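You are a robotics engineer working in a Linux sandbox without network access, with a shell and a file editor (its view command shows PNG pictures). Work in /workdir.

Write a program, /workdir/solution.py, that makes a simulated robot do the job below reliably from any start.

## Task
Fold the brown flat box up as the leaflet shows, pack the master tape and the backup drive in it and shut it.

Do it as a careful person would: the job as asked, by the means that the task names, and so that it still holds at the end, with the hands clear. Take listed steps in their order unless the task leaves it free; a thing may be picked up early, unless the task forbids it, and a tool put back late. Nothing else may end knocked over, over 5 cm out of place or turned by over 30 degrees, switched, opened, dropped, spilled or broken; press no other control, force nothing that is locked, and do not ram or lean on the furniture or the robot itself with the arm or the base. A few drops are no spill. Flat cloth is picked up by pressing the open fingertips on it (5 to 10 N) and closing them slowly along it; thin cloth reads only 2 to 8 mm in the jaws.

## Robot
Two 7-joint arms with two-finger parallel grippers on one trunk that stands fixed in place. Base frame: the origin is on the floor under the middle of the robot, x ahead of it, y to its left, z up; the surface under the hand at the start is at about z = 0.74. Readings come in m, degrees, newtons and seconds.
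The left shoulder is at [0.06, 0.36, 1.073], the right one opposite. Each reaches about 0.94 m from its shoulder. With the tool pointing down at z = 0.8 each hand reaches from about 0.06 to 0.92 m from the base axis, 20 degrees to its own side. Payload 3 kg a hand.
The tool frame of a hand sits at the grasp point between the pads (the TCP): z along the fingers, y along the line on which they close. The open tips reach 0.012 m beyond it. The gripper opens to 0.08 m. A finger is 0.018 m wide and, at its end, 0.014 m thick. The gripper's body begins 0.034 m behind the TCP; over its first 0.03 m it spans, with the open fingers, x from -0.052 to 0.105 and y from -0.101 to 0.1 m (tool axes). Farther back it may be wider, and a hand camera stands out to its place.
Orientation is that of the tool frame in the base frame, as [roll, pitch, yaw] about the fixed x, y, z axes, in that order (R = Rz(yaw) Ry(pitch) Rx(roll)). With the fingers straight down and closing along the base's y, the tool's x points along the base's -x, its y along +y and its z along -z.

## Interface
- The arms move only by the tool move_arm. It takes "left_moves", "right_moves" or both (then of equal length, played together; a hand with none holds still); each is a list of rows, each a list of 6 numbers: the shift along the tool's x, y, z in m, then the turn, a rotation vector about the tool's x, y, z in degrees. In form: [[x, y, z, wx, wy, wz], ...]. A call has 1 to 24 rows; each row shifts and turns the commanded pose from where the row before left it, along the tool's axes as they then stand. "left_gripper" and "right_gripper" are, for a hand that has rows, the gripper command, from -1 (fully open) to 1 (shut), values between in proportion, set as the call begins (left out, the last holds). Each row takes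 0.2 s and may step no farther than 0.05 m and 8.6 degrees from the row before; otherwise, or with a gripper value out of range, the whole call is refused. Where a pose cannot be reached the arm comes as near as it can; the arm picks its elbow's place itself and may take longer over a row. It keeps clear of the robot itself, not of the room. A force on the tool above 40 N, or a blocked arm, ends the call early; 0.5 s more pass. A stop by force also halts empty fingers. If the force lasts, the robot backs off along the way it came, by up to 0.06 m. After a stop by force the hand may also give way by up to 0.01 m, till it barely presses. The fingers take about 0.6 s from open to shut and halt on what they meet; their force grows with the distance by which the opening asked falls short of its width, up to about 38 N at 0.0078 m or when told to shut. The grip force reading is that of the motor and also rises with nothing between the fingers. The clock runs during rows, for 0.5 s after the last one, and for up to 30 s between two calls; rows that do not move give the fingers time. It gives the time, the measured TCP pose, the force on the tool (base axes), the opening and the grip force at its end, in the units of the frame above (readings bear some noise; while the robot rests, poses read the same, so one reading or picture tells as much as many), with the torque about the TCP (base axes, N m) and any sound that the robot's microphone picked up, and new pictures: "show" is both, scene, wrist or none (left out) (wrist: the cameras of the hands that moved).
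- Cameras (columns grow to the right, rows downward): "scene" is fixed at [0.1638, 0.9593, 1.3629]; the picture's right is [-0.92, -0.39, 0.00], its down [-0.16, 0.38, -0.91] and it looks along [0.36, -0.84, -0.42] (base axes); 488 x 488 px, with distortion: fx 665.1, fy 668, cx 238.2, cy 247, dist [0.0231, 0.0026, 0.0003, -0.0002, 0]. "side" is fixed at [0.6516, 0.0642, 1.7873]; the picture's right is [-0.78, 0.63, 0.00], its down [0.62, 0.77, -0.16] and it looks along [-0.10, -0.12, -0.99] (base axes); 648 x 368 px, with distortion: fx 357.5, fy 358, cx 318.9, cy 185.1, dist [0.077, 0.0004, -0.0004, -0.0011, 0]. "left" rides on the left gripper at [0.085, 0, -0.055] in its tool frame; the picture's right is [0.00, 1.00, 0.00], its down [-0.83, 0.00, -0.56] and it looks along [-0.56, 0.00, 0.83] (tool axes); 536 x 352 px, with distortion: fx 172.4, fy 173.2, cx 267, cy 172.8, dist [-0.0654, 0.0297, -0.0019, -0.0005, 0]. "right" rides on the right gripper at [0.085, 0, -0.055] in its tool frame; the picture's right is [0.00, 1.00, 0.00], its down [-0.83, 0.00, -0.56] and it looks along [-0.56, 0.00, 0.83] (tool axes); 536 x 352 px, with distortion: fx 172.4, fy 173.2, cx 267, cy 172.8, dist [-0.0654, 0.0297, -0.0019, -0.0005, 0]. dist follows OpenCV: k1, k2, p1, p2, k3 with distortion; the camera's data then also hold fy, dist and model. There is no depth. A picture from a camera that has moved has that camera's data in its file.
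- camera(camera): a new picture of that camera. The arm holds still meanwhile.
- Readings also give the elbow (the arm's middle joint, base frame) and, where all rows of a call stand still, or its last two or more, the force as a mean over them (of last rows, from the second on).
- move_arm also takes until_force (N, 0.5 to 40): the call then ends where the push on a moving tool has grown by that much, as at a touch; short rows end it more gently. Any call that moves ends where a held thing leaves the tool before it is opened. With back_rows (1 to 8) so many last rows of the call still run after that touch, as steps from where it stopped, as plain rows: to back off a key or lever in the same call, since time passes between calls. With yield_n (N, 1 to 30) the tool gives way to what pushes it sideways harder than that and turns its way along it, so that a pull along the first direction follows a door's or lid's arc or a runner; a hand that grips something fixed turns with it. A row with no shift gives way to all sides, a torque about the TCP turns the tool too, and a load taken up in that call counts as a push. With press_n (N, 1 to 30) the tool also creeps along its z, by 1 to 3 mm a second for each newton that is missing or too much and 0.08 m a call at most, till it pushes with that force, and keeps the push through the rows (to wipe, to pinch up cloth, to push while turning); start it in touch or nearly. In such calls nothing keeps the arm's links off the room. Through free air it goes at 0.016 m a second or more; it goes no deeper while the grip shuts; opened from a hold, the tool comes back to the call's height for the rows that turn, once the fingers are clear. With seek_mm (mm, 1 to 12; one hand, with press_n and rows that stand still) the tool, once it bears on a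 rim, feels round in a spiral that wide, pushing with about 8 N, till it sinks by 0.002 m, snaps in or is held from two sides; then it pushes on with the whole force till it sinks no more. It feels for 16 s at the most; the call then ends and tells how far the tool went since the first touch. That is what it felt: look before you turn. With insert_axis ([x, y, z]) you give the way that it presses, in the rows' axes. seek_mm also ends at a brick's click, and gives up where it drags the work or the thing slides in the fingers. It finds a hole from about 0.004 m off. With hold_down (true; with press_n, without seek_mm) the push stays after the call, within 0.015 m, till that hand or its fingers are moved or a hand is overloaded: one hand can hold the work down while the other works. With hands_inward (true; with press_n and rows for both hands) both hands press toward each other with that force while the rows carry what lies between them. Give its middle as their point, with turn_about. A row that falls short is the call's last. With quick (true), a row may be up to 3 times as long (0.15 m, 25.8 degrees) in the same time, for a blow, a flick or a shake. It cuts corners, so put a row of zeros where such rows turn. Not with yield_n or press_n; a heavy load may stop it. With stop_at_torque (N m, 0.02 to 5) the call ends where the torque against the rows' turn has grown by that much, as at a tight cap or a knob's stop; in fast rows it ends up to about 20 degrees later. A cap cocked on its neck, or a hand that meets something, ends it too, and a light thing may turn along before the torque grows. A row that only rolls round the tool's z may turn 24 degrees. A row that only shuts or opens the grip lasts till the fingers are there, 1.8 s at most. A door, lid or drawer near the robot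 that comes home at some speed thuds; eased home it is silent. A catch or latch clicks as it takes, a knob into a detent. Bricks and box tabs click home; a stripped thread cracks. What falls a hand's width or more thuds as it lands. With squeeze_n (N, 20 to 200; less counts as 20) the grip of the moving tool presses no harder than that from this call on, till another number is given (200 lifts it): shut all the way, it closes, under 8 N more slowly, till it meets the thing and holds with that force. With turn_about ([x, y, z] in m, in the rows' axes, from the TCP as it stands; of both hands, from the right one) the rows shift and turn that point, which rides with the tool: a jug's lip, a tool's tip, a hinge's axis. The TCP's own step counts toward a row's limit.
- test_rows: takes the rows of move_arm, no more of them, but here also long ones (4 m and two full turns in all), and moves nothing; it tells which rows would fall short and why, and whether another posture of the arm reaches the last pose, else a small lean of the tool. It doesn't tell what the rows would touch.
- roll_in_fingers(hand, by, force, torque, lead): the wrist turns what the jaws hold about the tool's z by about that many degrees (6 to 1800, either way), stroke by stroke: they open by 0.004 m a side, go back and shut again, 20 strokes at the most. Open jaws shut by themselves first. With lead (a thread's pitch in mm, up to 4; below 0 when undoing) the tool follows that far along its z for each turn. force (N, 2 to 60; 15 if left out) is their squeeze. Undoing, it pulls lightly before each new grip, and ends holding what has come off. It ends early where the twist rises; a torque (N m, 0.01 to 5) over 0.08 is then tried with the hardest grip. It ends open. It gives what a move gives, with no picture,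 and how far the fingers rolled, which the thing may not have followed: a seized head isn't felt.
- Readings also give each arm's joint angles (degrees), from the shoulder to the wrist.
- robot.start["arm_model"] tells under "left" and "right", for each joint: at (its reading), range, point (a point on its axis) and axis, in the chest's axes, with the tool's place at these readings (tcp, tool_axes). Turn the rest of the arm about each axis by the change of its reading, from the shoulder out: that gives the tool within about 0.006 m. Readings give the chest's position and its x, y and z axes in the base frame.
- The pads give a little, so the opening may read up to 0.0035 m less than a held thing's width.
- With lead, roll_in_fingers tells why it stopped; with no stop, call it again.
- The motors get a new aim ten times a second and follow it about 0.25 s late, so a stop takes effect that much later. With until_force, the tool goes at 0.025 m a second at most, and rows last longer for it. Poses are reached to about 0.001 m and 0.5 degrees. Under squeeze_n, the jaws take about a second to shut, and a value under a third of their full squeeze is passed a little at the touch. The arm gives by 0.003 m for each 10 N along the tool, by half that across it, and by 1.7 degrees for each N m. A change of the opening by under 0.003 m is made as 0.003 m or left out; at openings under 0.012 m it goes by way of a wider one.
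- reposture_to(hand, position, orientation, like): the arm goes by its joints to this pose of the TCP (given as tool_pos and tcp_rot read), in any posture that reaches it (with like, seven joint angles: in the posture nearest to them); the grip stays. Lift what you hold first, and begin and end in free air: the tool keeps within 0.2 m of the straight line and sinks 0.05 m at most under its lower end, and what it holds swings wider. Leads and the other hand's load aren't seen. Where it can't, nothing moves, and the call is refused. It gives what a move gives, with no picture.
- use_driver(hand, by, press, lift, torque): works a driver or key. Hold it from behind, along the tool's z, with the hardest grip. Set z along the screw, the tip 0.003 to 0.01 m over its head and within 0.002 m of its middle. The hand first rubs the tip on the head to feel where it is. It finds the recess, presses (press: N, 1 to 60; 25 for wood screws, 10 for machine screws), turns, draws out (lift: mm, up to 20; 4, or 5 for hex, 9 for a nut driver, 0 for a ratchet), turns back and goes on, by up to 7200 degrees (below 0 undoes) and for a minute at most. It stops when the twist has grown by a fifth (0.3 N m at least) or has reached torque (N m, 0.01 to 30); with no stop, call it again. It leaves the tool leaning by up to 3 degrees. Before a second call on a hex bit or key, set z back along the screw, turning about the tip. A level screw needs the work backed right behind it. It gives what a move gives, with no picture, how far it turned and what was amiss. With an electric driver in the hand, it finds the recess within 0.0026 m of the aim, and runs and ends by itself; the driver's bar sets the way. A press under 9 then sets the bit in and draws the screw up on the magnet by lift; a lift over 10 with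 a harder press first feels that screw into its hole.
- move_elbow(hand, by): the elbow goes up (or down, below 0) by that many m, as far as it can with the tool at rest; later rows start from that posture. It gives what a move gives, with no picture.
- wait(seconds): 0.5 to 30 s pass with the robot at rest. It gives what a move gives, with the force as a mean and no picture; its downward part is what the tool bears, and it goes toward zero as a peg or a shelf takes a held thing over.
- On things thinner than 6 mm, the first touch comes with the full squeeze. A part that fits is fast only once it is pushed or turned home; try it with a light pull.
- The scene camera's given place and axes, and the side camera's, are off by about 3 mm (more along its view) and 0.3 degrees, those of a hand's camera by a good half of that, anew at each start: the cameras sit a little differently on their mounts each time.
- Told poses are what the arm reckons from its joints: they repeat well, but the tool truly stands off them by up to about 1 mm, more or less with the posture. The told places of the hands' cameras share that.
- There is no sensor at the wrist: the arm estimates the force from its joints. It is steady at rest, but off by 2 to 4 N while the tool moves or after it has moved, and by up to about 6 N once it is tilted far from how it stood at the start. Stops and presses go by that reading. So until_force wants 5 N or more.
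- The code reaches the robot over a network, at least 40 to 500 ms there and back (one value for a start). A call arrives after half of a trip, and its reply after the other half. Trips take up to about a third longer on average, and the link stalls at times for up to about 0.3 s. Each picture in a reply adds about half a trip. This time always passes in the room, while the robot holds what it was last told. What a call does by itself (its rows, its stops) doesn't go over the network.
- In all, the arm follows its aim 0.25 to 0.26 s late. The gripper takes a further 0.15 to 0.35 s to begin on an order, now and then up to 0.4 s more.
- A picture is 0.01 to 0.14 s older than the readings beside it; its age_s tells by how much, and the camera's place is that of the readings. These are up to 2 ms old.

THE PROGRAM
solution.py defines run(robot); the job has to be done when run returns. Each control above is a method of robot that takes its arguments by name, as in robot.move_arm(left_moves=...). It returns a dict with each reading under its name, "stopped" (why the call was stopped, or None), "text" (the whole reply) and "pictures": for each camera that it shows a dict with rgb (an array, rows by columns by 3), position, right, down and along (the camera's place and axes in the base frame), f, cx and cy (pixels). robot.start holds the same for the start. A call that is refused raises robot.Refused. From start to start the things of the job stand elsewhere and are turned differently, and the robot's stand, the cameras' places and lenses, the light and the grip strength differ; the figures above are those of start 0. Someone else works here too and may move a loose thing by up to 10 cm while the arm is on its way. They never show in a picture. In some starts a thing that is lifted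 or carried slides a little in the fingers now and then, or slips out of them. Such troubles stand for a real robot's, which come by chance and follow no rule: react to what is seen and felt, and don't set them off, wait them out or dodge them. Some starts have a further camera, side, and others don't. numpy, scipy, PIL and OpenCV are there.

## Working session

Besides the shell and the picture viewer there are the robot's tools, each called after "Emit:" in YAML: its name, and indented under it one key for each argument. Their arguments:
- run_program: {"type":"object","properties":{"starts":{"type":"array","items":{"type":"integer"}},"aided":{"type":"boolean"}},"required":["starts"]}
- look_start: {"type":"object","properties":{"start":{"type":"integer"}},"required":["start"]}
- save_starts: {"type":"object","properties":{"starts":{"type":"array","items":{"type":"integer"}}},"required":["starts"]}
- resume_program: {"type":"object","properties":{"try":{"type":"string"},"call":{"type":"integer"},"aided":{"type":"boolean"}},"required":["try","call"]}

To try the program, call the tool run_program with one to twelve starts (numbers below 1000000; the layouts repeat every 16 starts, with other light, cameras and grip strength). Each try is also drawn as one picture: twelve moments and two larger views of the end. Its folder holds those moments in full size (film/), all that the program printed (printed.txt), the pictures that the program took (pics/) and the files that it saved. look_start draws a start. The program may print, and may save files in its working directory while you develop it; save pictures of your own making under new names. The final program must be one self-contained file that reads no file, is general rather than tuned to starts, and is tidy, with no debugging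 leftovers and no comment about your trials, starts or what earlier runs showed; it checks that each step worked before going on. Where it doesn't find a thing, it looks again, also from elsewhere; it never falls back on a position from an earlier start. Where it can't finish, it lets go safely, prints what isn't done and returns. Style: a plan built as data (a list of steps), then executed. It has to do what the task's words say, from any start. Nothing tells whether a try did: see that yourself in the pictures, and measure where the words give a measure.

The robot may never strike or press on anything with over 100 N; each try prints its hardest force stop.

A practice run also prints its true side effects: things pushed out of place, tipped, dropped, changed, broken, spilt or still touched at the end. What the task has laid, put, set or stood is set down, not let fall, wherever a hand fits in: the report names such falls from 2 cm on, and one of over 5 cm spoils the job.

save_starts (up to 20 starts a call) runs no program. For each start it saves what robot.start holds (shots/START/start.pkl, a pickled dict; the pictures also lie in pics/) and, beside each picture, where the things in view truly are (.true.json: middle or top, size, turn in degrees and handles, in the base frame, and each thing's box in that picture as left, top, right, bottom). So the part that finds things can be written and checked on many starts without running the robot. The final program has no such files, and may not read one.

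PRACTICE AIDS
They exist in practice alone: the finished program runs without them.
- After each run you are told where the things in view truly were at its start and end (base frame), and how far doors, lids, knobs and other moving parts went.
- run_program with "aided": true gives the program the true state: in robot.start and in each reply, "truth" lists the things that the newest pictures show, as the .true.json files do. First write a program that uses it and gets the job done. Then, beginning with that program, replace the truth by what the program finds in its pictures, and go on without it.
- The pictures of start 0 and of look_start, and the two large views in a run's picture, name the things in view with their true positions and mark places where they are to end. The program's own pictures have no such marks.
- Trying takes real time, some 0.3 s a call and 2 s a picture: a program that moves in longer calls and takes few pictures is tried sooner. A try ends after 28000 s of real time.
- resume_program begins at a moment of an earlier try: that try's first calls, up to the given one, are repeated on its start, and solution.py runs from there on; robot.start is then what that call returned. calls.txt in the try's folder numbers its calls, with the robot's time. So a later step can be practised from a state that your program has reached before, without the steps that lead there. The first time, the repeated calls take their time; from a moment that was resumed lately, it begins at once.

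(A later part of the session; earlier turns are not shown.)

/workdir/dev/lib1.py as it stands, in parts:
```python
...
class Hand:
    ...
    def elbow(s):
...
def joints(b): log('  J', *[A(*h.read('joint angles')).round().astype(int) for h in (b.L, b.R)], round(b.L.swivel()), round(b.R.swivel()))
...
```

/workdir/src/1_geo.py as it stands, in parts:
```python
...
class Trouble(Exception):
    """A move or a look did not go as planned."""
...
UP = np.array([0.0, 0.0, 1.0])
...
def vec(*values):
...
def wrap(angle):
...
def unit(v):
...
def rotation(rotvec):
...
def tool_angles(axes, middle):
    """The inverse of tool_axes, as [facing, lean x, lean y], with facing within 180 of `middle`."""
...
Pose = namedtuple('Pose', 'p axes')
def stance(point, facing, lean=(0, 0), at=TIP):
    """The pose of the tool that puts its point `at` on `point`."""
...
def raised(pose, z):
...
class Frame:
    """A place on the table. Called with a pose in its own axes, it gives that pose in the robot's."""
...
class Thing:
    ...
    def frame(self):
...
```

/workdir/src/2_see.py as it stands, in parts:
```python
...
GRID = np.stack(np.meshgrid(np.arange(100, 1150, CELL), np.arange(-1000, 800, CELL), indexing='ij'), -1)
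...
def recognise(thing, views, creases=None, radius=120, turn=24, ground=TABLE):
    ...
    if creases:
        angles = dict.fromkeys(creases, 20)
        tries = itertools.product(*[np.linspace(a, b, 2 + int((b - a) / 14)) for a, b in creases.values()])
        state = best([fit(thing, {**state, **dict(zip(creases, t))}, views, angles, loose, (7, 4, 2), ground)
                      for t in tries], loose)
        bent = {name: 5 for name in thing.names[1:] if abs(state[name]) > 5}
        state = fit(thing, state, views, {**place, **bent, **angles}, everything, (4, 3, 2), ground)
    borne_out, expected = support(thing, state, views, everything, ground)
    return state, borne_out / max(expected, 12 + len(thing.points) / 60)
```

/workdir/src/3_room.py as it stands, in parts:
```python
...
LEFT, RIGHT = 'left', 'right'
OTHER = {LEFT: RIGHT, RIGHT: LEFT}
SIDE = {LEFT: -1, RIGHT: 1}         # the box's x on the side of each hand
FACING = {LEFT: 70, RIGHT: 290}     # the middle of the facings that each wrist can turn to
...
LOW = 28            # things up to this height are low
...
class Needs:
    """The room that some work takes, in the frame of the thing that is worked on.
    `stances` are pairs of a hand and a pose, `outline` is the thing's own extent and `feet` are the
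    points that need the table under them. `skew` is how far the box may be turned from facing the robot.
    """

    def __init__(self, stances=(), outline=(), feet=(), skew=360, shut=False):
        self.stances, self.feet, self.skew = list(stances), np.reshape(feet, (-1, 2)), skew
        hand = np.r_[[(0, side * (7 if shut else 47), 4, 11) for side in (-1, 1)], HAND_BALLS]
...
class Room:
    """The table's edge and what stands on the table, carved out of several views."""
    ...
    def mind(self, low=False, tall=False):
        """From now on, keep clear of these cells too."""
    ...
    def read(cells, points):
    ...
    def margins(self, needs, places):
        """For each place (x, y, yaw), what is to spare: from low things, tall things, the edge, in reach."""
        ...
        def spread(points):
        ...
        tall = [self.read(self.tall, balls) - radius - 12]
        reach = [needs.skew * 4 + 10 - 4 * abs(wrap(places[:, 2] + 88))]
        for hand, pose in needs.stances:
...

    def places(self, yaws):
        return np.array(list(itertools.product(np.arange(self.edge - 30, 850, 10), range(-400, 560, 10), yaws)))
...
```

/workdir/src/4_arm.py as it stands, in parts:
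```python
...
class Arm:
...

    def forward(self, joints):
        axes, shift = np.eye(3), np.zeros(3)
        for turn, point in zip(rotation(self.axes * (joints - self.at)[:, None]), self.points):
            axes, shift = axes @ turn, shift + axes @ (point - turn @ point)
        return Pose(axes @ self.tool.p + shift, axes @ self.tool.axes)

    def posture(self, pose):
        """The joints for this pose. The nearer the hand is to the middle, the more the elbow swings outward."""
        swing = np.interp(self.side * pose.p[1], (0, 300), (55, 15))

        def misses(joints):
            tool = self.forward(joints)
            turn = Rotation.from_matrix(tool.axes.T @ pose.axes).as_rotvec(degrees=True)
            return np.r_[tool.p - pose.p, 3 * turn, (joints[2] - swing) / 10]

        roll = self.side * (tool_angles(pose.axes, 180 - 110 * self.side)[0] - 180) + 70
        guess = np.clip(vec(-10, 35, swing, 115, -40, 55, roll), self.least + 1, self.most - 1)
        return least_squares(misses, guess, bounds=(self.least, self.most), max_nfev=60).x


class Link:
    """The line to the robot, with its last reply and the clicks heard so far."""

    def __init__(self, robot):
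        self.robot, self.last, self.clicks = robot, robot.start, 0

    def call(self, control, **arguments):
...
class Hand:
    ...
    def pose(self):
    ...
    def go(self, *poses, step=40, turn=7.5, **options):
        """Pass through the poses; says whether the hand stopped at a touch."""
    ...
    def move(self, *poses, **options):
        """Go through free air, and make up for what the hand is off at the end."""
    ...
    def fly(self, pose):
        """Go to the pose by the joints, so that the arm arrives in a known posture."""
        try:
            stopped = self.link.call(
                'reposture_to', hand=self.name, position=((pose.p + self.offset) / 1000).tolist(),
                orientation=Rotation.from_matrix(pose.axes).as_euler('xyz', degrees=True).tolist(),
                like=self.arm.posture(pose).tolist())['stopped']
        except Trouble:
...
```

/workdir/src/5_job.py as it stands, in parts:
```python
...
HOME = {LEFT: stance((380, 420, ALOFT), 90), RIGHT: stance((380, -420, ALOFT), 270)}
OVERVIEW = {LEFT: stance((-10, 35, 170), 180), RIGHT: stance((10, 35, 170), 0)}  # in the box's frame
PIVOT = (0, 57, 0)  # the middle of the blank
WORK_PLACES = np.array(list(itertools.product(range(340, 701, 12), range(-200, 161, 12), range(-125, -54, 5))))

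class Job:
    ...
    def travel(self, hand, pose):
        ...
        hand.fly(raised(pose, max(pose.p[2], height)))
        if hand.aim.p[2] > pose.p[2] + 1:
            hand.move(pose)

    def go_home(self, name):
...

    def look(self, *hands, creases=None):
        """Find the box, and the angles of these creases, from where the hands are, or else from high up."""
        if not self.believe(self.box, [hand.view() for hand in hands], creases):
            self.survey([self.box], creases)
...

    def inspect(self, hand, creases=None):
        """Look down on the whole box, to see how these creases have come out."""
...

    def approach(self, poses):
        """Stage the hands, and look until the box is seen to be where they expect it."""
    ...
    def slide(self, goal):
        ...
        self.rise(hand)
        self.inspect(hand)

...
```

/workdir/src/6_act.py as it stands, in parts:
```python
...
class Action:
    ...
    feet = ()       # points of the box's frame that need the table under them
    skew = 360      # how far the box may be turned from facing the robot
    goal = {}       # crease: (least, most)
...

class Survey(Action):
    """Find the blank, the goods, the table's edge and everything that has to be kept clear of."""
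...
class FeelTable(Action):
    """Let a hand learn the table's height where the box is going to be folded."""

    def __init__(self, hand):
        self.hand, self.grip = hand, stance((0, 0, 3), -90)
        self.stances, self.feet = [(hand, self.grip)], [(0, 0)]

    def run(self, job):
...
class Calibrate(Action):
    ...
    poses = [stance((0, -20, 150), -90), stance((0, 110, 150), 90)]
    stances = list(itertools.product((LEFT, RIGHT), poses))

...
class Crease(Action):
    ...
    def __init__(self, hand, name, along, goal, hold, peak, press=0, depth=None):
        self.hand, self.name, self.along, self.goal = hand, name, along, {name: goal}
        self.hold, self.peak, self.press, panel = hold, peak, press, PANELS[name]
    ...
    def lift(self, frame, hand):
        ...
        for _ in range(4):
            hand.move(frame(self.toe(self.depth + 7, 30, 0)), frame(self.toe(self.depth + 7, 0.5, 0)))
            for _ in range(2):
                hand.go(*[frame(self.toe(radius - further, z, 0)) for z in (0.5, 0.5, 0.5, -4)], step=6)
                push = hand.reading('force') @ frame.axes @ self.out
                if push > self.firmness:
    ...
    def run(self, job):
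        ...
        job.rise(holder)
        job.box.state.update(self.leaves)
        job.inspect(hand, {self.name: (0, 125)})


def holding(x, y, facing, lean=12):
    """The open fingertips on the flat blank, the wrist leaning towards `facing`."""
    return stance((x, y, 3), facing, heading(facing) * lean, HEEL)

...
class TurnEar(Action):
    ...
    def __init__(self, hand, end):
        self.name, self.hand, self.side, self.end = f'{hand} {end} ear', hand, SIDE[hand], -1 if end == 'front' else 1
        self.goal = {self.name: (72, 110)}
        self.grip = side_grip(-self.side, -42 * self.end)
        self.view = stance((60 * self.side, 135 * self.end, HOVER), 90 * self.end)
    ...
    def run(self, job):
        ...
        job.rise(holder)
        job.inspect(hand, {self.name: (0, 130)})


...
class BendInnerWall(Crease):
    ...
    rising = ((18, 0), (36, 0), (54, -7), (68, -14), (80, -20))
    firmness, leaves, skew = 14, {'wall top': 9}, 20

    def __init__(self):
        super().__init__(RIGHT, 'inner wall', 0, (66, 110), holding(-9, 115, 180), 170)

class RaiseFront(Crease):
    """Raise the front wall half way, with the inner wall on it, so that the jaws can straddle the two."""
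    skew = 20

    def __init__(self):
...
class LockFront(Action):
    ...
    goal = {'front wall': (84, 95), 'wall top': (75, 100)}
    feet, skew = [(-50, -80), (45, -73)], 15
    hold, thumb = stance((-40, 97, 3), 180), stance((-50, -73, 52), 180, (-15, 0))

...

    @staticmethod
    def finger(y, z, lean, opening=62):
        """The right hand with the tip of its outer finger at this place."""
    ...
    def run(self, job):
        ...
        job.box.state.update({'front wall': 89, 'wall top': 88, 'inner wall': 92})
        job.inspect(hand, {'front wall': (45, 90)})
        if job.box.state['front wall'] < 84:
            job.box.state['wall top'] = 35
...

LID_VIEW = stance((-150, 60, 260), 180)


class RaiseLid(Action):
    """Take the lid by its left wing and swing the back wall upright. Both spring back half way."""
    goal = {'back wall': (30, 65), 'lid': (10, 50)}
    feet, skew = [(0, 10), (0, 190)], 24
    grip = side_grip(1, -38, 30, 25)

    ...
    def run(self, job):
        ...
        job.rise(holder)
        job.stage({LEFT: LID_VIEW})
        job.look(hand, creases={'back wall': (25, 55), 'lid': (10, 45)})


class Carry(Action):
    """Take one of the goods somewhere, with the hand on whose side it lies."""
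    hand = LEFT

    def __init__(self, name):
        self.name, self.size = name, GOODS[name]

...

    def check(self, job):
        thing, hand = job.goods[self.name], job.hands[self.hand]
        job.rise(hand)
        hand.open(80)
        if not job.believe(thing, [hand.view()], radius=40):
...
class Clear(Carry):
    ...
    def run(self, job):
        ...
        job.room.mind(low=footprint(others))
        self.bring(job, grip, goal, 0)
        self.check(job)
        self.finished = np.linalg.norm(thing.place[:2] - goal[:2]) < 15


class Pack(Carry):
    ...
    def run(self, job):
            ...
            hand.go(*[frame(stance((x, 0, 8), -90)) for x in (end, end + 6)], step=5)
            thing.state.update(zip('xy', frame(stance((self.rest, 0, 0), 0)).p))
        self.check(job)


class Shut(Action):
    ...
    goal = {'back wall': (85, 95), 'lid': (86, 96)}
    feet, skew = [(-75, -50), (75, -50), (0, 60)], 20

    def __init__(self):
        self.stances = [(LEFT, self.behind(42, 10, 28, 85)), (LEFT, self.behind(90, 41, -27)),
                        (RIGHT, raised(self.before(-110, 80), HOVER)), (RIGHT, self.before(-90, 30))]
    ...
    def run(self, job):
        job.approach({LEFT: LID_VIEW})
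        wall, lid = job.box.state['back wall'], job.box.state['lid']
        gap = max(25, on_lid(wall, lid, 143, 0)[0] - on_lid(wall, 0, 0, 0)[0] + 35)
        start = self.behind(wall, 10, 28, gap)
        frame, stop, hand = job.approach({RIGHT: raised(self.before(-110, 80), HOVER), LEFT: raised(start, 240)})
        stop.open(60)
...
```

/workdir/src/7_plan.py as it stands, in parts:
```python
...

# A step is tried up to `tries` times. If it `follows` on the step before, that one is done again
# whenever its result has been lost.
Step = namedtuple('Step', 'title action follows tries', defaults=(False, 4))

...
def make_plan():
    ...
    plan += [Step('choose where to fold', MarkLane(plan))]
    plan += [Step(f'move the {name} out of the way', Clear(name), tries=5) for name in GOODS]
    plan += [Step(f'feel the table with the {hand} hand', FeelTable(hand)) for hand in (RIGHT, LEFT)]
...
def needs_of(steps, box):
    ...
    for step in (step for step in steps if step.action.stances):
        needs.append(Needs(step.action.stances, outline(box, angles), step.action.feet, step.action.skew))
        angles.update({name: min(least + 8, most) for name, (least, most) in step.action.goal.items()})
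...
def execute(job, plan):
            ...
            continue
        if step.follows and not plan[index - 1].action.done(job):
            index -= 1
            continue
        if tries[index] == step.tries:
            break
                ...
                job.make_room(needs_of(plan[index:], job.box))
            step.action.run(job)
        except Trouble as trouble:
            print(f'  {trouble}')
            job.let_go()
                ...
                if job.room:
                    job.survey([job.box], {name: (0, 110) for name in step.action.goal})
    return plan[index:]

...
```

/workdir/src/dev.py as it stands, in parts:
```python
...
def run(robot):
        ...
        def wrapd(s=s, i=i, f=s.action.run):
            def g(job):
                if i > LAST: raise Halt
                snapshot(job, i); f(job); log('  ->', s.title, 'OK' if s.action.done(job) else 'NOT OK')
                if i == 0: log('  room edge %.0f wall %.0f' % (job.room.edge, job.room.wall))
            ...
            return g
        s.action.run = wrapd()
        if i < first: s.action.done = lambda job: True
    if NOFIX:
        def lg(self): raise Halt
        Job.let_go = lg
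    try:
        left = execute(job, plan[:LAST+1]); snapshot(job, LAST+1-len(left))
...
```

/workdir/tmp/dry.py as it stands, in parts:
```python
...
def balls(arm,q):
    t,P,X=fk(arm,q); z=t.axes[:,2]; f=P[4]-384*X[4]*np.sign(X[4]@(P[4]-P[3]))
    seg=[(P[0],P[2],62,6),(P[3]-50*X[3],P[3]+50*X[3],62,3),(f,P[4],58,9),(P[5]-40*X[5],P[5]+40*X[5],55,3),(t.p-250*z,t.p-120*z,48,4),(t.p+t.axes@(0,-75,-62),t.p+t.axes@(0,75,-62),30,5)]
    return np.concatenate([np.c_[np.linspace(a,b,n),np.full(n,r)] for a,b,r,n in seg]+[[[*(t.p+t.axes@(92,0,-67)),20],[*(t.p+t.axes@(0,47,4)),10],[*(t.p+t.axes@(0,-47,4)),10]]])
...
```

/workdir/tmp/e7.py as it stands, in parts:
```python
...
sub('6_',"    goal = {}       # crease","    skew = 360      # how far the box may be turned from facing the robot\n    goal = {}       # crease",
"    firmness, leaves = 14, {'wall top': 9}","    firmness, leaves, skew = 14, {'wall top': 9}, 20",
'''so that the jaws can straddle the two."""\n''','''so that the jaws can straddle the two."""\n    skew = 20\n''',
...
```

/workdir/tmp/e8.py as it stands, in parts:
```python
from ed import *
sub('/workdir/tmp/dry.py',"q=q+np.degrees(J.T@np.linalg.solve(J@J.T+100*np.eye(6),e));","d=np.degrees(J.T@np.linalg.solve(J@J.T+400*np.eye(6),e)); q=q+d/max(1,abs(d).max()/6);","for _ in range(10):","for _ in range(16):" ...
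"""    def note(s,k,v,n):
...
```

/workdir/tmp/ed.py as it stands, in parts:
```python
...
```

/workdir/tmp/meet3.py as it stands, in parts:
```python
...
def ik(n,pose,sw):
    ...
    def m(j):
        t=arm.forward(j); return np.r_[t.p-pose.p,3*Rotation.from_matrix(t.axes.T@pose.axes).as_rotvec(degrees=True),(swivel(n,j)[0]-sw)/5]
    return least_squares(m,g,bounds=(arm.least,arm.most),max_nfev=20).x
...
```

```bash
cd /workdir/tmp; cat > e1.py <<'E'
from ed import *
between('4_','    def forward(self, joints):','class Link:','''    def forward(self, joints):
        """The tool's pose, and a point on the axis of each joint."""
        axes, shift, points = np.eye(3), np.zeros(3), []
        for turn, point in zip(rotation(self.axes * (joints - self.at)[:, None]), self.points):
            points.append(axes @ point + shift)
            axes, shift = axes @ turn, shift + axes @ (point - turn @ point)
        return Pose(axes @ self.tool.p + shift, axes @ self.tool.axes), points

    def posture(self, pose):
        """The joints for this pose, with the elbow swung outward by 45 degrees, or less where it is far out."""
        def misses(joints):
            tool, (shoulder, _, _, elbow, wrist, _, _) = self.forward(joints)
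            turn = Rotation.from_matrix(tool.axes.T @ pose.axes).as_rotvec(degrees=True)
            line = unit(wrist - shoulder)
            level = unit(np.cross(UP, line))
            swing = math.atan2(self.side * (elbow - shoulder) @ level, (elbow - shoulder) @ np.cross(line, level))
            beyond = max(math.degrees(swing) - 45, (self.side * elbow[1] - 470) / 4)
            return np.r_[tool.p - pose.p, 3 * turn, beyond / 5, (joints[2] - guess[2]) / 40]

        roll = self.side * (tool_angles(pose.axes, 180 - 110 * self.side)[0] - 180) + 70
        upper = np.interp(self.side * pose.p[1], (100, 400), (55, 15))
        guess = np.clip(vec(-10, 35, upper, 115, -40, 55, roll), self.least + 1, self.most - 1)
        return least_squares(misses, guess, bounds=(self.least, self.most), max_nfev=60).x


''')
sub('/workdir/tmp/meet.py','t=arm.forward(j)','t=arm.forward(j)[0]')
sub('/workdir/tmp/meet3.py','t=arm.forward(j);','t=arm.forward(j)[0];')
E
python3 e1.py; cat > t1.py <<'E'
from sw import *
import time
t0=time.time()
for n in (RIGHT,):
  for p,f in (((380,-420,330),270),((350,-230,370),180),((620,-200,340),270),((450,-380,340),230),((700,-150,340),330),((380,-80,330),270),((380,-80,130),270),((300,0,330),180),((300,0,130),180),((500,-50,330),270),((500,-50,130),270),((500,100,330),270),((650,-50,330),360),((650,-50,130),360),((450,-230,130),270),((450,-230,330),270)):
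    j=arms[n].posture(stance(p,f)); s,E,t=swivel(n,j); print(p,f,j.round(),round(s),E.round(),np.linalg.norm(t-stance(p,f).p).round(1))
print(time.time()-t0)
E
python3 t1.py
```

```text
(380, -420, 330) 270 [ 23. -48. -29. 154. -22.  71. -80.] 29 [ -95. -468.  599.] 0.0
(350, -230, 370) 180 [ 36. -45.  -9. 150.  -7.  74.  31.] 10 [ -67. -467.  614.] 0.0
(620, -200, 340) 270 [-58.  34.  88. 107. -35.  75. -50.] 38 [ 224. -468.  594.] 0.0
(450, -380, 340) 230 [ 35. -35. -33. 143. -20.  68. -36.] 23 [ -16. -467.  632.] 0.0
(700, -150, 340) 330 [ -32.   44.   72.   83.  -41.   83. -110.] 45 [ 302. -418.  544.] 0.0
(380, -80, 330) 270 [ 85. -29. -40. 139. -20.  65. -33.] 21 [ 104. -460.  641.] 0.0
(380, -80, 130) 270 [-51.  40.  87. 147. -59.  48.  -8.] 40 [ 254. -470.  572.] 0.0
(300, 0, 330) 180 [114. -34. -52. 137. -28.  68.  79.] 31 [ 175. -457.  623.] 0.0
(300, 0, 130) 180 [-35.  45.  86. 145. -63.  53.  99.] 45 [ 294. -422.  552.] 0.0
(500, -50, 330) 270 [130. -41. -80. 117. -42.  76. -25.] 45 [ 249. -457.  581.] 0.0
(500, -50, 130) 270 [-36.  47.  73. 125. -59.  56. -17.] 45 [ 308. -441.  530.] 0.0
(500, 100, 330) 270 [-14.  42.  79.  95. -42.  80. -19.] 45 [ 295. -334.  558.] 0.0
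(650, -50, 330) 360 [ -25.   44.   73.   86.  -42.   81. -129.] 45 [ 306. -385.  546.] 0.0
(650, -50, 130) 360 [ -21.   54.   60.   97.  -53.   62. -123.] 45 [ 348. -391.  484.] 0.0
(450, -230, 130) 270 [102. -24. -90. 152. -43.  37. -41.] 24 [ 168. -469.  621.] 0.0
(450, -230, 330) 270 [ 55. -29. -33. 142. -17.  65. -57.] 19 [  43. -464.  642.] 0.0
0.601769208908081
```

```bash
cd /workdir/tmp; cat > e1.py <<'E'
from ed import *
between('4_','    def posture(self, pose):','class Link:','''    def swing(self, joints):
        """How far the elbow is swung outward from its highest place, and its distance from the robot's middle."""
        shoulder, _, _, elbow, wrist, _, _ = self.forward(joints)[1]
        line, upper = unit(wrist - shoulder), elbow - shoulder
        level = unit(np.cross(UP, line))
        return math.degrees(math.atan2(self.side * upper @ level, upper @ np.cross(line, level))), self.side * elbow[1]

    def posture(self, pose):
        """The joints for this pose. Down at the work, the elbow is swung outward to leave room for the other arm."""
        low = pose.p[2] < 200 and self.side * pose.p[1] < 240
        upper = np.interp(self.side * pose.p[1], (0, 300), (55, 15))

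        def misses(joints):
            tool, (angle, width) = self.forward(joints)[0], self.swing(joints)
            turn = Rotation.from_matrix(tool.axes.T @ pose.axes).as_rotvec(degrees=True)
            return np.r_[tool.p - pose.p, 3 * turn, (max(angle - 48, (width - 480) / 4) if low else joints[2] - upper) / 10]

        roll = self.side * (tool_angles(pose.axes, 180 - 110 * self.side)[0] - 180) + 70
        least = np.r_[self.least[0], 10 if low else self.least[1], self.least[2:]]
        guess = np.clip(vec(-10, 35, upper, 115, -40, 55, roll), least + 1, self.most - 1)
        return least_squares(misses, guess, bounds=(least, self.most), max_nfev=60).x


''')
E
python3 e1.py; cat > t1.py <<'E'
from sw import *
for n in (RIGHT,):
  for p,f in (((380,-80,130),270),((300,0,130),180),((300,-100,130),180),((500,-50,130),270),((650,-50,130),360),((450,-230,130),270),((350,-230,130),270),((750,50,130),360),((600,150,130),270)):
    a=arms[n]; P=stance(p,f); j=a.posture(P); s,E,t=swivel(n,j)
    j0=a.posture(raised(P,330)); 
    import dry; a.rng=(a.least,a.most)
    for z in np.linspace(330,P.p[2],6): j0,_=dry.ik(a,j0,raised(P,z))
    dev=np.array([a.forward(q)[0].p-P.p for q in np.linspace(j0,j,9)]); el=min(a.forward(q)[1][3][1] for q in np.linspace(j0,j,9))
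    print(p,f,j0.round(),j.round(),round(s),E.round(),np.linalg.norm(t-stance(p,f).p).round(1),'dev',dev[4].round(),round(el))
E
python3 t1.py
```

```text
(380, -80, 130) 270 [-23.   0.  64. 152.  -0.  28. -49.] [-51.  43.  87. 147. -61.  51.  -7.] 43 [ 261. -480.  560.] 0.0 dev [-37.  -3. -31.] -480
(300, 0, 130) 180 [-37. -15.  97. 149.  29.  32.  36.] [-35.  48.  86. 145. -65.  55. 100.] 48 [ 303. -429.  540.] 0.0 dev [-30.  -2.  17.] -429
(300, -100, 130) 180 [-11. -21.  66. 162.  38.  32.  21.] [-64.  36. 100. 160. -57.  43.  87.] 35 [ 210. -480.  597.] 0.0 dev [-50. -31. -58.] -480
(500, -50, 130) 270 [ -7.  21.  42. 129. -23.  38. -39.] [-37.  50.  75. 125. -61.  58. -16.] 48 [ 313. -449.  518.] 0.0 dev [-27.   2. -33.] -449
(650, -50, 130) 360 [  -7.   41.   40.   98.  -33.   52. -133.] [ -22.   57.   63.   96.  -56.   64. -122.] 48 [ 351. -398.  475.] 0.0 dev [ -9.   4. -12.] -398
(450, -230, 130) 270 [-12.  -2.  31. 154.   3.  28. -73.] [-78.  26.  90. 151. -46.  38. -39.] 26 [ 171. -480.  616.] 0.0 dev [-32.  -4. -50.] -480
(350, -230, 130) 270 [ -36.  -40.   74.  166.   60.   45. -106.] [-96.  39. 106. 166. -60.  45. -25.] 38 [ 119. -550.  592.] 0.3 dev [-85. -38. -69.] -550
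(750, 50, 130) 360 [  26.   68.   12.   39.  -11.   74. -146.] [  14.   75.   50.   37.  -49.   80. -138.] 48 [ 354. -221.  361.] 0.0 dev [-10.   6. -14.] -221
(600, 150, 130) 270 [ 11.  60.  50.  73. -46.  67. -26.] [  8.  63.  56.  73. -52.  70. -24.] 48 [ 350. -249.  433.] 0.0 dev [-1.  0. -1.] -249
```

```bash
cd /workdir/tmp; cat > e1.py <<'E'
from ed import *
sub('4_',"""        try:
            stopped = self.link.call(""","""        joints = self.arm.posture(pose)
        if np.linalg.norm(self.arm.forward(joints)[0].p - pose.p) > 20:
            raise Trouble(f'the {self.name} hand cannot reach its place')
        try:
            stopped = self.link.call(""","like=self.arm.posture(pose).tolist())","like=joints.tolist())")
sub('5_',"""        if hand.aim.p[2] > pose.p[2] + 1:
            hand.move(pose)
""","""        if hand.aim.p[2] > pose.p[2] + 1:
            hand.move(pose) if self.lid_hulls() else hand.fly(pose)
""")
between('3_',"        reach = [needs.skew","    def places","""        reach, arms = [np.minimum(places[:, 2] - needs.yaws[0], needs.yaws[1] - places[:, 2]) * 4 + 10], []
        for hand, pose in needs.stances:
            back, shoulder = turn(-pose.axes[:, 2]), self.shoulders[hand]
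            flange = turn(pose.p) + places * (1, 1, 0) + 207 * back
            line = flange - shoulder
            elbow = -0.6 * line + 170 * SIDE[hand] * unit(np.cross(line, UP)) + 150 * UP
            wrist = flange + 88 * unit(elbow - back * (elbow * back).sum(1)[:, None])
            span, facing = np.linalg.norm(wrist - shoulder, axis=1), places[:, 2] + tool_angles(pose.axes, 0)[0]
            middle = FACING[hand] - SIDE[hand] * 0.15 * (line[:, 0] - 520)
            tall.append(self.read(self.tall, wrist) - 55)
            reach += [705 - span, span - 250, 2 * (168 - abs(wrap(facing - middle)))]
            arms.append((hand, flange, wrist, unit(flange + elbow - wrist)))
        for (hand, _, wrist, forearm), (other, flange, _, _) in itertools.permutations(arms, 2):
            if hand != other and needs.together:
                reach += [np.linalg.norm((wrist + forearm * d - flange)[:, :2], axis=1) - 175 for d in (0, 70, 140)]
        kinds = ((self.read(self.low, balls) - radius - 8)[:, bottom < LOW], np.column_stack(tall),
                 spread(needs.feet)[..., 0] - self.edge - 12, np.column_stack(reach))
        return np.stack([kind.min(1, initial=99) for kind in kinds], 1)

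""")
sub('3_',"points that need the table under them. `skew` is how far the box may be turned from facing the robot.","points that need the table under them. `together` says that the two hands are there at the same time.",
"feet=(), skew=360, shut=False):\n        self.stances, self.feet, self.skew = list(stances), np.reshape(feet, (-1, 2)), skew",
"feet=(), together=False, shut=False):\n        self.stances, self.feet, self.together = list(stances), np.reshape(feet, (-1, 2)), together",
"reach, arms = [np.minimum(places[:, 2] - needs.yaws[0], needs.yaws[1] - places[:, 2]) * 4 + 10], []","reach, arms = [np.full(len(places), 99)], []")
E
python3 e1.py; cat > t2.py <<'E'
exec(open('/workdir/tmp/lib.py').read())
from meet3 import ik,segs2,clear,arms
R=Room.__new__(Room); R.shoulders={n:a.points[0] for n,a in arms.items()}; R.edge=0; R.fixed_low=R.fixed_tall=np.zeros(GRID.shape[:2],bool); R.mind()
L=LockFront()
acts=[FoldSide(LEFT),BendInnerWall(),Crease(LEFT, 'flap', -30, (48, 72), holding(0, 165, -90, 18), 118),Crease(LEFT, 'left wing', 195, (85, 106), holding(55, 195, 0), 165, 14)]
sets=[(a.name,[(a.hand,a.arc(a.peak)),(OTHER[a.hand],a.hold)]) for a in acts]+[('lock',[(RIGHT,stance((45,-73,12),0)),(LEFT,L.thumb)])]
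for name,st in sets:
    o=[]
    for place in ((420,-60,-70),(420,0,-90),(420,0,-110),(560,0,-70),(560,0,-90),(560,0,-110)):
        F=Frame(*place); s=[segs2(n,arms[n].posture(F(p))) for n,p in st]
        o.append('%4d/%4d'%(clear(*s)-100,R.margins(Needs(st,together=True),np.array([place],float))[0,3]))
    print('%-12s'%name,*o)
E
python3 t2.py
```

```text
left side      81/  17  129/  45  148/  60   54/   9   99/  33  130/  53
inner wall     98/  57   47/  17    5/ -12   54/  32    8/   1  -29/ -38
flap           28/  11   -5/ -15  -33/ -45  -13/ -18  -66/ -78  -81/-116
left wing      76/  21  112/  40   91/  34   38/ -11   82/  19   47/ -16
lock          108/  53  141/  59  122/  43   87/  44  119/  51   95/  30
```

```bash
cd /workdir/tmp; cat > e1.py <<'E'
from ed import *
sub('5_',"""OVERVIEW = {LEFT: stance((-10, 35, 170), 180), RIGHT: stance((10, 35, 170), 0)}  # in the box's frame
""","""LID_VIEW = stance((-150, 60, 260), 180)  # in the box's frame
""","range(-125, -54, 5)","range(-125, -19, 5)")
between('5_',"    def inspect(self","    def approach",'''    def inspect(self, name, creases=None, y=35):
        """Look down on the whole box, to see how these creases have come out."""
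        view = stance((10 * SIDE[name], y, 170), 90 - 90 * SIDE[name])
        if self.lid_hulls() or 'lid' in (creases or {}):
            name, view = LEFT, LID_VIEW
        hand, = self.stage({name: view})
        hand.open(0)
        self.look(hand, creases=creases)

''')
sub('5_',"self.inspect(hand)","self.inspect(hand.name)",
'''    def look(self, *hands, creases=None):
        """Find the box, and the angles of these creases, from where the hands are, or else from high up."""
        if not self.believe(self.box, [hand.view() for hand in hands], creases):''','''    def look(self, hand, creases=None):
        """Find the box, and the angles of these creases, from where the hand is, or else from high up."""
        if not self.believe(self.box, [hand.view()], creases):''')
between('6_',"    skew = 360 ","class Survey",'''    together = True  # whether the two hands work at the same time
    goal = {}       # crease: (least, most)
    doubts = {}     # the same for where a try may leave the creases
    hand, viewpoint, finished = LEFT, 35, False

    def check(self, job):
        if self.doubts:
            job.inspect(self.hand, self.doubts, self.viewpoint)

    def done(self, job):
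        if self.goal:
            return all(least <= job.box.state[name] <= most for name, (least, most) in self.goal.items())
        return self.finished


''')
sub('6_',"    stances = list(itertools.product((LEFT, RIGHT), poses))","    stances, together = list(itertools.product((LEFT, RIGHT), poses)), False",
"self.hand, self.name, self.along, self.goal = hand, name, along, {name: goal}","self.hand, self.name, self.along, self.goal, self.doubts = hand, name, along, {name: goal}, {name: (0, 125)}",
"""            hand.move(frame(self.toe(self.depth + 7, 30, 0)), frame(self.toe(self.depth + 7, 0.5, 0)))
            for _ in range(2):
                hand.go(*[frame(self.toe(radius - further, z, 0)) for z in (0.5, 0.5, 0.5, -4)], step=6)
""","""            hand.move(*[frame(self.toe(self.depth + 7, z, 0)) for z in (30, 8, 4, 2, 0.8)])
            for _ in range(2):
                hand.go(*[frame(self.toe(radius - further, z, 0)) for z in (0.5, -0.5, -1.5, -2.5)], step=6)
""",
"""        job.box.state.update(self.leaves)
        job.inspect(hand, {self.name: (0, 125)})
""","""        job.box.state.update(self.leaves)

    def check(self, job):
        super().check(job)
        if self.done(job):
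            job.box.state.update(self.leaves)
""",
"        self.goal = {self.name: (72, 110)}\n","        self.goal, self.doubts, self.viewpoint = {self.name: (72, 110)}, {self.name: (-39, 120)}, -35 * self.end\n",
"        job.inspect(hand, {self.name: (0, 130)})\n","",
"firmness, leaves, skew = 14, {'wall top': 9}, 20","firmness, leaves = 14, {'wall top': 9}","(66, 110)","(58, 110)",
'''straddle the two."""
    skew = 20
''','''straddle the two."""
''',
"    feet, skew = [(-50, -80), (45, -73)], 15\n","    hand, doubts, feet = RIGHT, {'front wall': (35, 90)}, [(-50, -80), (45, -73)]\n",
"""        job.inspect(hand, {'front wall': (45, 90)})
        if job""","""
    def check(self, job):
        super().check(job)
        if job""",
"""LID_VIEW = stance((-150, 60, 260), 180)


""","",
"""    goal = {'back wall': (30, 65), 'lid': (10, 50)}
    feet, skew = [(0, 10), (0, 190)], 24
""","""    goal = {'back wall': (24, 70), 'lid': (10, 60)}
    doubts, feet = {'back wall': (0, 55), 'lid': (0, 45)}, [(0, 10), (0, 190)]
""",
"""        job.stage({LEFT: LID_VIEW})
        job.look(hand, creases={'back wall': (25, 55), 'lid': (10, 45)})
""","",
"""    def check(self, job):
        thing, hand = job.goods[self.name], job.hands[self.hand]
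        job.rise(hand)
""","""    def check(self, job):
        thing, hand = job.goods[self.name], job.hands[self.hand]
        job.rise(hand)
""",
"""        self.bring(job, grip, goal, 0)
        self.check(job)
        self.finished = np.linalg.norm(thing.place[:2] - goal[:2]) < 15
""","""        self.spot = goal[:2]
        self.bring(job, grip, goal, 0)
""",
'''going to be folded."""

    def done(self, job):
        thing = job.goods[self.name]
        return self.finished or not''','''going to be folded."""
    spot = np.inf

    def done(self, job):
        thing = job.goods[self.name]
        return np.linalg.norm(thing.place[:2] - self.spot) < 15 or not''',
"""frame(stance((self.rest, 0, 0), 0)).p))
        self.check(job)
""","""frame(stance((self.rest, 0, 0), 0)).p))
""",
"""    feet, skew = [(-75, -50), (75, -50), (0, 60)], 20
""","""    doubts, feet = {'back wall': (35, 90), 'lid': (15, 90)}, [(-75, -50), (75, -50), (0, 60)]
""",
"[(LEFT, self.behind(42, 10, 28, 85)), (LEFT, self.behind(90, 41, -27)),","[(LEFT, self.start(30, 18)), (LEFT, self.behind(90, 41, -27)),",
"""    @staticmethod
    def before(""","""    def start(self, wall, lid):
        return self.behind(wall, 10, 28, max(25, on_lid(wall, lid, 143, 0)[0] - on_lid(wall, 0, 0, 0)[0] + 28))

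    @staticmethod
    def before(""",
"""        wall, lid = job.box.state['back wall'], job.box.state['lid']
        gap = max(25, on_lid(wall, lid, 143, 0)[0] - on_lid(wall, 0, 0, 0)[0] + 35)
        start = self.behind(wall, 10, 28, gap)
""","""        wall = job.box.state['back wall']
        start = self.start(wall, job.box.state['lid'])
""",
"""        job.stage({LEFT: LID_VIEW})
        job.look(hand, creases={'back wall': (45, 90), 'lid': (30, 90)})
""","",
'''    hand = LEFT

    def __init__(self, name):''','''
    def __init__(self, name):''')
sub('7_',"""# A step is tried up to `tries` times. If it `follows` on the step before, that one is done again
# whenever its result has been lost.
Step = namedtuple('Step', 'title action follows tries', defaults=(False, 4))""","""Step = namedtuple('Step', 'title action tries', defaults=(5,))""",", tries=5","",
"step.action.skew","step.action.together","Crease(LEFT, 'flap', -30, (48, 72), holding(0, 165, -90, 18), 118)","Crease(LEFT, 'flap', -42, (48, 72), holding(8, 165, -90, 18), 118)",
"""        if step.follows and not plan[index - 1].action.done(job):
            index -= 1
            continue
""","",
"""            step.action.run(job)
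""","""            step.action.run(job)
            step.action.check(job)
""",
"""                    job.survey([job.box], {name: (0, 110) for name in step.action.goal})
""","""                    job.survey([job.box], step.action.doubts)
                    step.action.check(job)
""")
sub('dev.py',"""snapshot(job, i); f(job); log('  ->', s.title, 'OK' if s.action.done(job) else 'NOT OK')""","""snapshot(job, i); f(job)""",
"        s.action.run = wrapd()\n","""        s.action.run = wrapd()
        def chk(job, s=s, f=s.action.check):
            f(job)
            if not s.action.done(job): log('  -> NOT OK')
        s.action.check = chk
""")
sub('2_',"""        angles = dict.fromkeys(creases, 20)
""","""        bent = {name: 5 for name in thing.names[1:] if abs(state[name]) > 5}
        angles = {**{name: 8 for name in bent if loose[thing.names.index(name)]}, **dict.fromkeys(creases, 20)}
""","""                      for t in tries], loose)
        bent = {name: 5 for name in thing.names[1:] if abs(state[name]) > 5}
""","""                      for t in tries], everything)
""")
sub('/workdir/tmp/dry.py',"(P[5]-40*X[5],P[5]+40*X[5],55,3),","(P[5]-40*X[5],P[5]+40*X[5],55,3),(P[5]+80*X[5]*-arm.side,P[5]+80*X[5]*-arm.side+(f-P[4])*150/384,50,4),")
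E
python3 e1.py; export OMP_NUM_THREADS=1; python3 evalc.py 097 098 099 100 101; python3 dry.py
```

```text
49 looks
101_start0/look_0332 2 q0.87 front wall 0/0(was 80)
101_start0/look_0382 2 q0.87 front wall 0/-1(was 80)
101_start0/look_0398 2 q0.85 front wall 0/-1(was 79)
101_start0/look_0448 2 q0.85 front wall 0/-1(was 80)
101_start10/look_0315 1 q0.92 left back ear 81/83(was 6)
101_start10/look_0335 1 q0.93 left back ear 85/86(was 7)
101_start10/look_0535 1 q0.83 front wall 67/40(was 48)
101_start10/look_0638 2 q0.91 flap 53/0(was 53)
101_start10/look_0740 1 q0.88 back wall 30/33(was 27) lid 16/11(was 19)
101_start10/look_0824 2 q0.90 back wall 27/35(was 30) lid 26/15(was 22)
101_start10/look_0840 2 q0.91 back wall 27/35(was 29) lid 26/15(was 23)
101_start10/look_0857 2 q0.91 back wall 27/35(was 30) lid 25/15(was 22)
101_start10/look_0875 2 q0.91 back wall 27/35(was 104) lid 26/15(was 76)
101_start12/look_0158 2 q0.82 left side 70/0(was 70)
0 n380 4>580,2,-83 16>508,4,-60
     18~:tall3r 18:tall3r 22:ik-7r
1 n421 4>426,5,-124 (6:R-3) 8>520,-8,-75 16>484,-32,-50
     2:ik-12l
2 n412 10>532,-32,-85 16>496,-20,-55
     
3 n447 6>459,-69,-102 9>520,-80,-79 16>436,-104,-64 22>484,-80,-50
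     5~:tall-2r slide:ik-2r 7~:tall1r 21:ik-7l
4 n429 9>520,-32,-75 16>484,-32,-50
     3:tall4l slide~:tall4r 10:tall-26r 11:tall-12r 11~:tall-1r 12~:tall-10r 19~:tall-18r 21:ik-11l
5 n400 4>562,39,-92 13>496,-8,-55
     
6 n366 13>508,-32,-55
     13~:wall-9r 13:wall-25r 16~:tall2r 18~:tall-11r 18:tall-11r
7 n403 10>544,4,-84 16>508,4,-59
     10:tall-11r 22:ik-7r
8 n423 4>425,-17,-88 9>544,-32,-85 16>424,-56,-75 20>496,-32,-55
     3:low-6l slide:ik-15r
9 n436 6>523,-80,153 6>440,-140,-84 9>520,-56,-85 16>436,-104,-65 22>484,-80,-50
     slide:ik-2r slide:tall-21r 21:ik-12l
10 n435 4>499,128,-105 11>520,4,-75 16>484,4,-50
     7~:tall-38r 10:tall-14r 11:tall-43r 14~:tall-2r 15~:tall-2r 18:tall-38r 19~:tall-15r
11 n418 4>472,4,-88 13>496,-8,-55
     10:tall-35r 11~:tall-3r 11:tall-2r 18:tall-19r
12 n415 9>520,-56,-75 16>436,-56,-65 22>484,-44,-50
     3:tall-1l slide:ik-4r 20:ik-4l
13 n414 13>532,-56,-90 16>424,-80,-75 22>496,-68,-55
     slide:ik-9r
```

```bash
cd /workdir; python3 - <<'E'
import json,glob
for k in (10,):
    for f in sorted(glob.glob(f'shots/{k}/pics/*.true.json'))[:2]:
        print(f,[ (t['name'],) for t in json.load(open(f)) if 'brown flat box ' not in t['name']] if isinstance(json.load(open(f)),list) else json.load(open(f)).keys())
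E
ls shots shots/10 shots/10/pics | tr '\n' ' '
```

```text
shots/10/pics/000_left.true.json dict_keys(['time_s', 'things'])
shots/10/pics/000_right.true.json dict_keys(['time_s', 'things'])
shots: 0 1 10 11 12 13 14 15 2 3 4 5 6 7 8 9  shots/10: pics start.pkl  shots/10/pics: 000_left.json 000_left.png 000_left.true.json 000_right.json 000_right.png 000_right.true.json 000_scene.json 000_scene.png 000_scene.true.json 000_side.json 000_side.png 000_side.true.json 
```

Emit:
look_start:
  start: 10

```text
time_s: 0.0
left_tool_pos: [0.4692, 0.3455, 1.0814]
left_tcp_rot: [180.0, 0.0, 180.0]
left_force: [0.0, 0.0, 0.0]
left_torque: [0.0, 0.0, 0.0]
left_grip_width: 0.0801
left_grip_force: 0.0
left_joint angles: [1.6, -24.6, 0.3, 142.4, 0.2, 62.2, 1.9]
left_elbow: [0.003, 0.361, 1.3951]
right_tool_pos: [0.63, -0.2134, 1.0755]
right_tcp_rot: [180.0, 0.0, -180.0]
right_force: [0.0, 0.0, 0.0]
right_torque: [0.0, 0.0, 0.0]
right_grip_width: 0.0801
right_grip_force: 0.0
right_joint angles: [9.5, 6.8, 5.1, 109.3, -0.7, 64.0, 14.9]
right_elbow: [0.176, -0.3331, 1.377]
chest position: [-0.0001, 0.0, 1.0731]
chest axes: [[1.0, 0.0, 0.0], [0.0, 1.0, 0.0], [0.0, 0.0, 1.0]]
pictures: runs/102_start10/pics/000_scene.png, runs/102_start10/pics/000_right.png, runs/102_start10/pics/000_left.png, runs/102_start10/pics/000_side.png
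```

View /workdir/runs/102_start10/pics/000_scene.png

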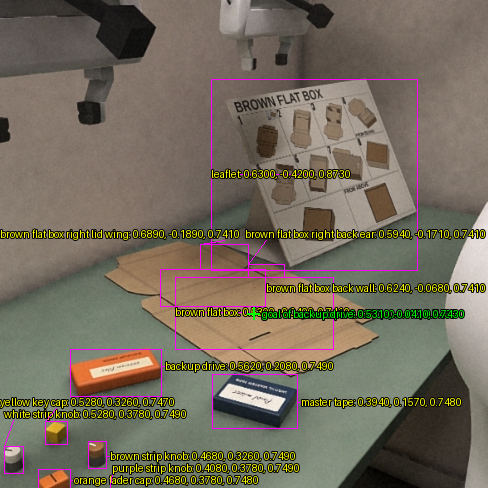

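```bash
cd /workdir; python3 - <<'E'
import json,glob
for t in json.load(open('shots/10/pics/000_scene.true.json'))['things']:
    if 'brown flat box ' not in t['name'] : print(str(t)[:230])
E
cat tmp/maps.py | cut -c1-240 | head -30
```

```text
{'name': 'brown flat box', 'centre': [0.53, -0.04, 0.741], 'size': [0.173, 0.153, 0.003], 'yaw': -106.0, 'tilt': 0, 'foot_top_z': [0.74, 0.743], 'box': [175, 277, 333, 349]}
{'name': 'master tape', 'centre': [0.394, 0.157, 0.748], 'size': [0.08, 0.056, 0.017], 'yaw': 11.0, 'tilt': 0, 'foot_top_z': [0.74, 0.757], 'box': [212, 374, 297, 428]}
{'name': 'backup drive', 'centre': [0.562, 0.208, 0.749], 'size': [0.1, 0.05, 0.018], 'yaw': 60.0, 'tilt': 0, 'foot_top_z': [0.74, 0.758], 'box': [70, 349, 161, 396]}
{'name': 'leaflet', 'centre': [0.63, -0.42, 0.873], 'size': [0.42, 0.193, 0.265], 'yaw': -98.0, 'tilt': 0, 'foot_top_z': [0.74, 1.005], 'box': [211, 79, 417, 270]}
{'name': 'brown strip knob', 'centre': [0.468, 0.326, 0.749], 'size': [0.017, 0.017, 0.019], 'yaw': -80.0, 'tilt': 0, 'foot_top_z': [0.74, 0.759], 'box': [88, 441, 106, 468]}
{'name': 'orange fader cap', 'centre': [0.468, 0.378, 0.748], 'size': [0.024, 0.016, 0.016], 'yaw': -105.0, 'tilt': 0, 'foot_top_z': [0.74, 0.756], 'box': [38, 469, 70, 501]}
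{'name': 'white strip knob', 'centre': [0.528, 0.378, 0.749], 'size': [0.017, 0.017, 0.019], 'yaw': -65.0, 'tilt': 0, 'foot_top_z': [0.74, 0.759], 'box': [4, 446, 23, 473]}
{'name': 'purple strip knob', 'centre': [0.408, 0.378, 0.749], 'size': [0.017, 0.017, 0.019], 'yaw': -110.0, 'tilt': 0, 'foot_top_z': [0.74, 0.759], 'box': [93, 498, 108, 501]}
{'name': 'yellow key cap', 'centre': [0.528, 0.326, 0.747], 'size': [0.015, 0.015, 0.015], 'yaw': -78.0, 'tilt': 0, 'foot_top_z': [0.74, 0.755], 'box': [45, 421, 67, 444]}
{'name': 'red key cap', 'centre': [0.468, 0.43, 0.747], 'size': [0.015, 0.015, 0.015], 'yaw': -78.0, 'tilt': 0, 'foot_top_z': [0.74, 0.755]}
{'name': 'green strip knob', 'centre': [0.528, 0.43, 0.749], 'size': [0.017, 0.017, 0.019], 'yaw': -45.0, 'tilt': 0, 'foot_top_z': [0.74, 0.759]}
{'name': 'brown strip knob', 'centre': [0.408, 0.43, 0.749], 'size': [0.017, 0.017, 0.019], 'yaw': -125.0, 'tilt': 0, 'foot_top_z': [0.74, 0.759]}
import sys,glob,pickle,numpy as np,cv2
sys.path.insert(0,'/workdir/tmp')
src=''.join(open(f).read() for f in sorted(glob.glob('/workdir/src/[1-9]_*.py'))); exec(src)
import lay
un = lambda b: np.unpackbits(b)[:GRID[..., 0].size].reshape(GRID.shape[:2]) > 0
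def draw(f):
    S=pickle.load(open(f,'rb')); st=int(f.split('start')[1].split('/')[0])%16
    im=np.full((*GRID.shape[:2],3),255,np.uint8)
    if S['lane'] is not None: im[un(S['lane'])]=(220,255,220)
    im[un(S['room']['fixed_low'])]=(170,170,170); im[un(S['room']['fixed_tall'])]=(90,90,90)
    px=lambda P:((np.array(P)[:,1::-1]-CORNER[::-1])/CELL).round().astype(np.int32)
    b=new_box()
    for h in b.hulls(S['box']): cv2.polylines(im,[cv2.convexHull(px(h))],True,(0,90,160))
    for k,s in S['goods'].items(): cv2.polylines(im,[cv2.convexHull(px(new_goods(k).hulls(s)[0]))],True,(255,0,0) if k[0]=='m' else (0,120,255),2)
    for t in lay.things(st):
        if t['name'] in ('brown flat box','master tape','backup drive'): continue
        c=np.array(t['centre'][:2])*1000; R=lay.R2(t.get('yaw',0)); a,bb=np.array(t['size'][:2])*500
        cv2.polylines(im,[px(c+np.array([[a,bb],[a,-bb],[-a,-bb],[-a,bb]])@R.T)],True,(255,0,255))
    cv2.line(im,*map(tuple,px([[S['room']['edge'],-1000],[S['room']['edge'],800]])),(0,150,0))
    cv2.line(im,*map(tuple,px([[100,S['room']['wall']],[1150,S['room']['wall']]])),(0,150,0))
    c=np.array(lay.LC[st]); cv2.polylines(im,[px(np.array([c,c+420*np.array([-.22,-.975])]))],False,(0,0,255),1)
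    im=np.ascontiguousarray(im[::-1,::-1]); cv2.putText(im,str(st),(5,20),0,0.7,(0,0,255),2); return im
if __name__=='__main__':
    ims=[draw(f if f.endswith('pkl') else sorted(glob.glob(f+'/snap*'))[-1]) for f in sys.argv[2:]]; n=int(sys.argv[1]); ims+=[ims[0]*0]*(-len(ims)%n)
    cv2.imwrite('/workdir/tmp/a.png',np.vstack([np.hstack(ims[i:i+n]) for i in range(0,len(ims),n)]))
```

```bash
cd /workdir/tmp; cat lay.py | head -12 | cut -c1-250; python3 - <<'E'
import lay
for k in range(16): print(k,[(t['centre'],t['size'],t['yaw']) for t in lay.things(k) if t['name']=='leaflet'], lay.LC[k] if k in lay.LC or isinstance(lay.LC,list) else '')
E
```

```text
import json,glob,numpy as np,cv2,pickle
EDGE=[410,260,305,260,255,305,355,355,360,260,255,305,255,260,360,310]
LC=[(780,-175),(740,-330),(630,-315),(570,-420),(550,-340),(670,-240),(700,-225),(680,-220),(700,-345),(680,-480),(560,-210),(600,-230),(630,-395),(630,-380),(700,-380),(670,-225)]
def things(st):
    o={}
    for f in sorted(glob.glob(f'/workdir/shots/{st}/pics/*.true.json')):
        for t in json.load(open(f))['things']:
            c=t.get('centre')
            if c and 'size' in t and (t['name']=='brown flat box' or not t['name'].startswith('brown flat box')): o[(t['name'],round(c[0],2),round(c[1],2))]=t
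    return list(o.values())
half=[(0,-169),(64,-169),(82,-166),(86,-119),(89,-128),(127,-128),(129.5,-73),(129.5,73),(127,122),(86,120),(100,135),(116,161),(116,245),(82,257),(66,296.5),(0,296.5)]
OUT=np.array(half+[(-x,y) for x,y in half[::-1]])
0 [] (780, -175)
1 [] (740, -330)
2 [] (630, -315)
3 [] (570, -420)
4 [] (550, -340)
5 [] (670, -240)
6 [] (700, -225)
7 [] (680, -220)
8 [] (700, -345)
9 [] (680, -480)
10 [([0.63, -0.42, 0.873], [0.42, 0.193, 0.265], -98.0)] (560, -210)
11 [] (600, -230)
12 [] (630, -395)
13 [] (630, -380)
14 [] (700, -380)
15 [] (670, -225)
```

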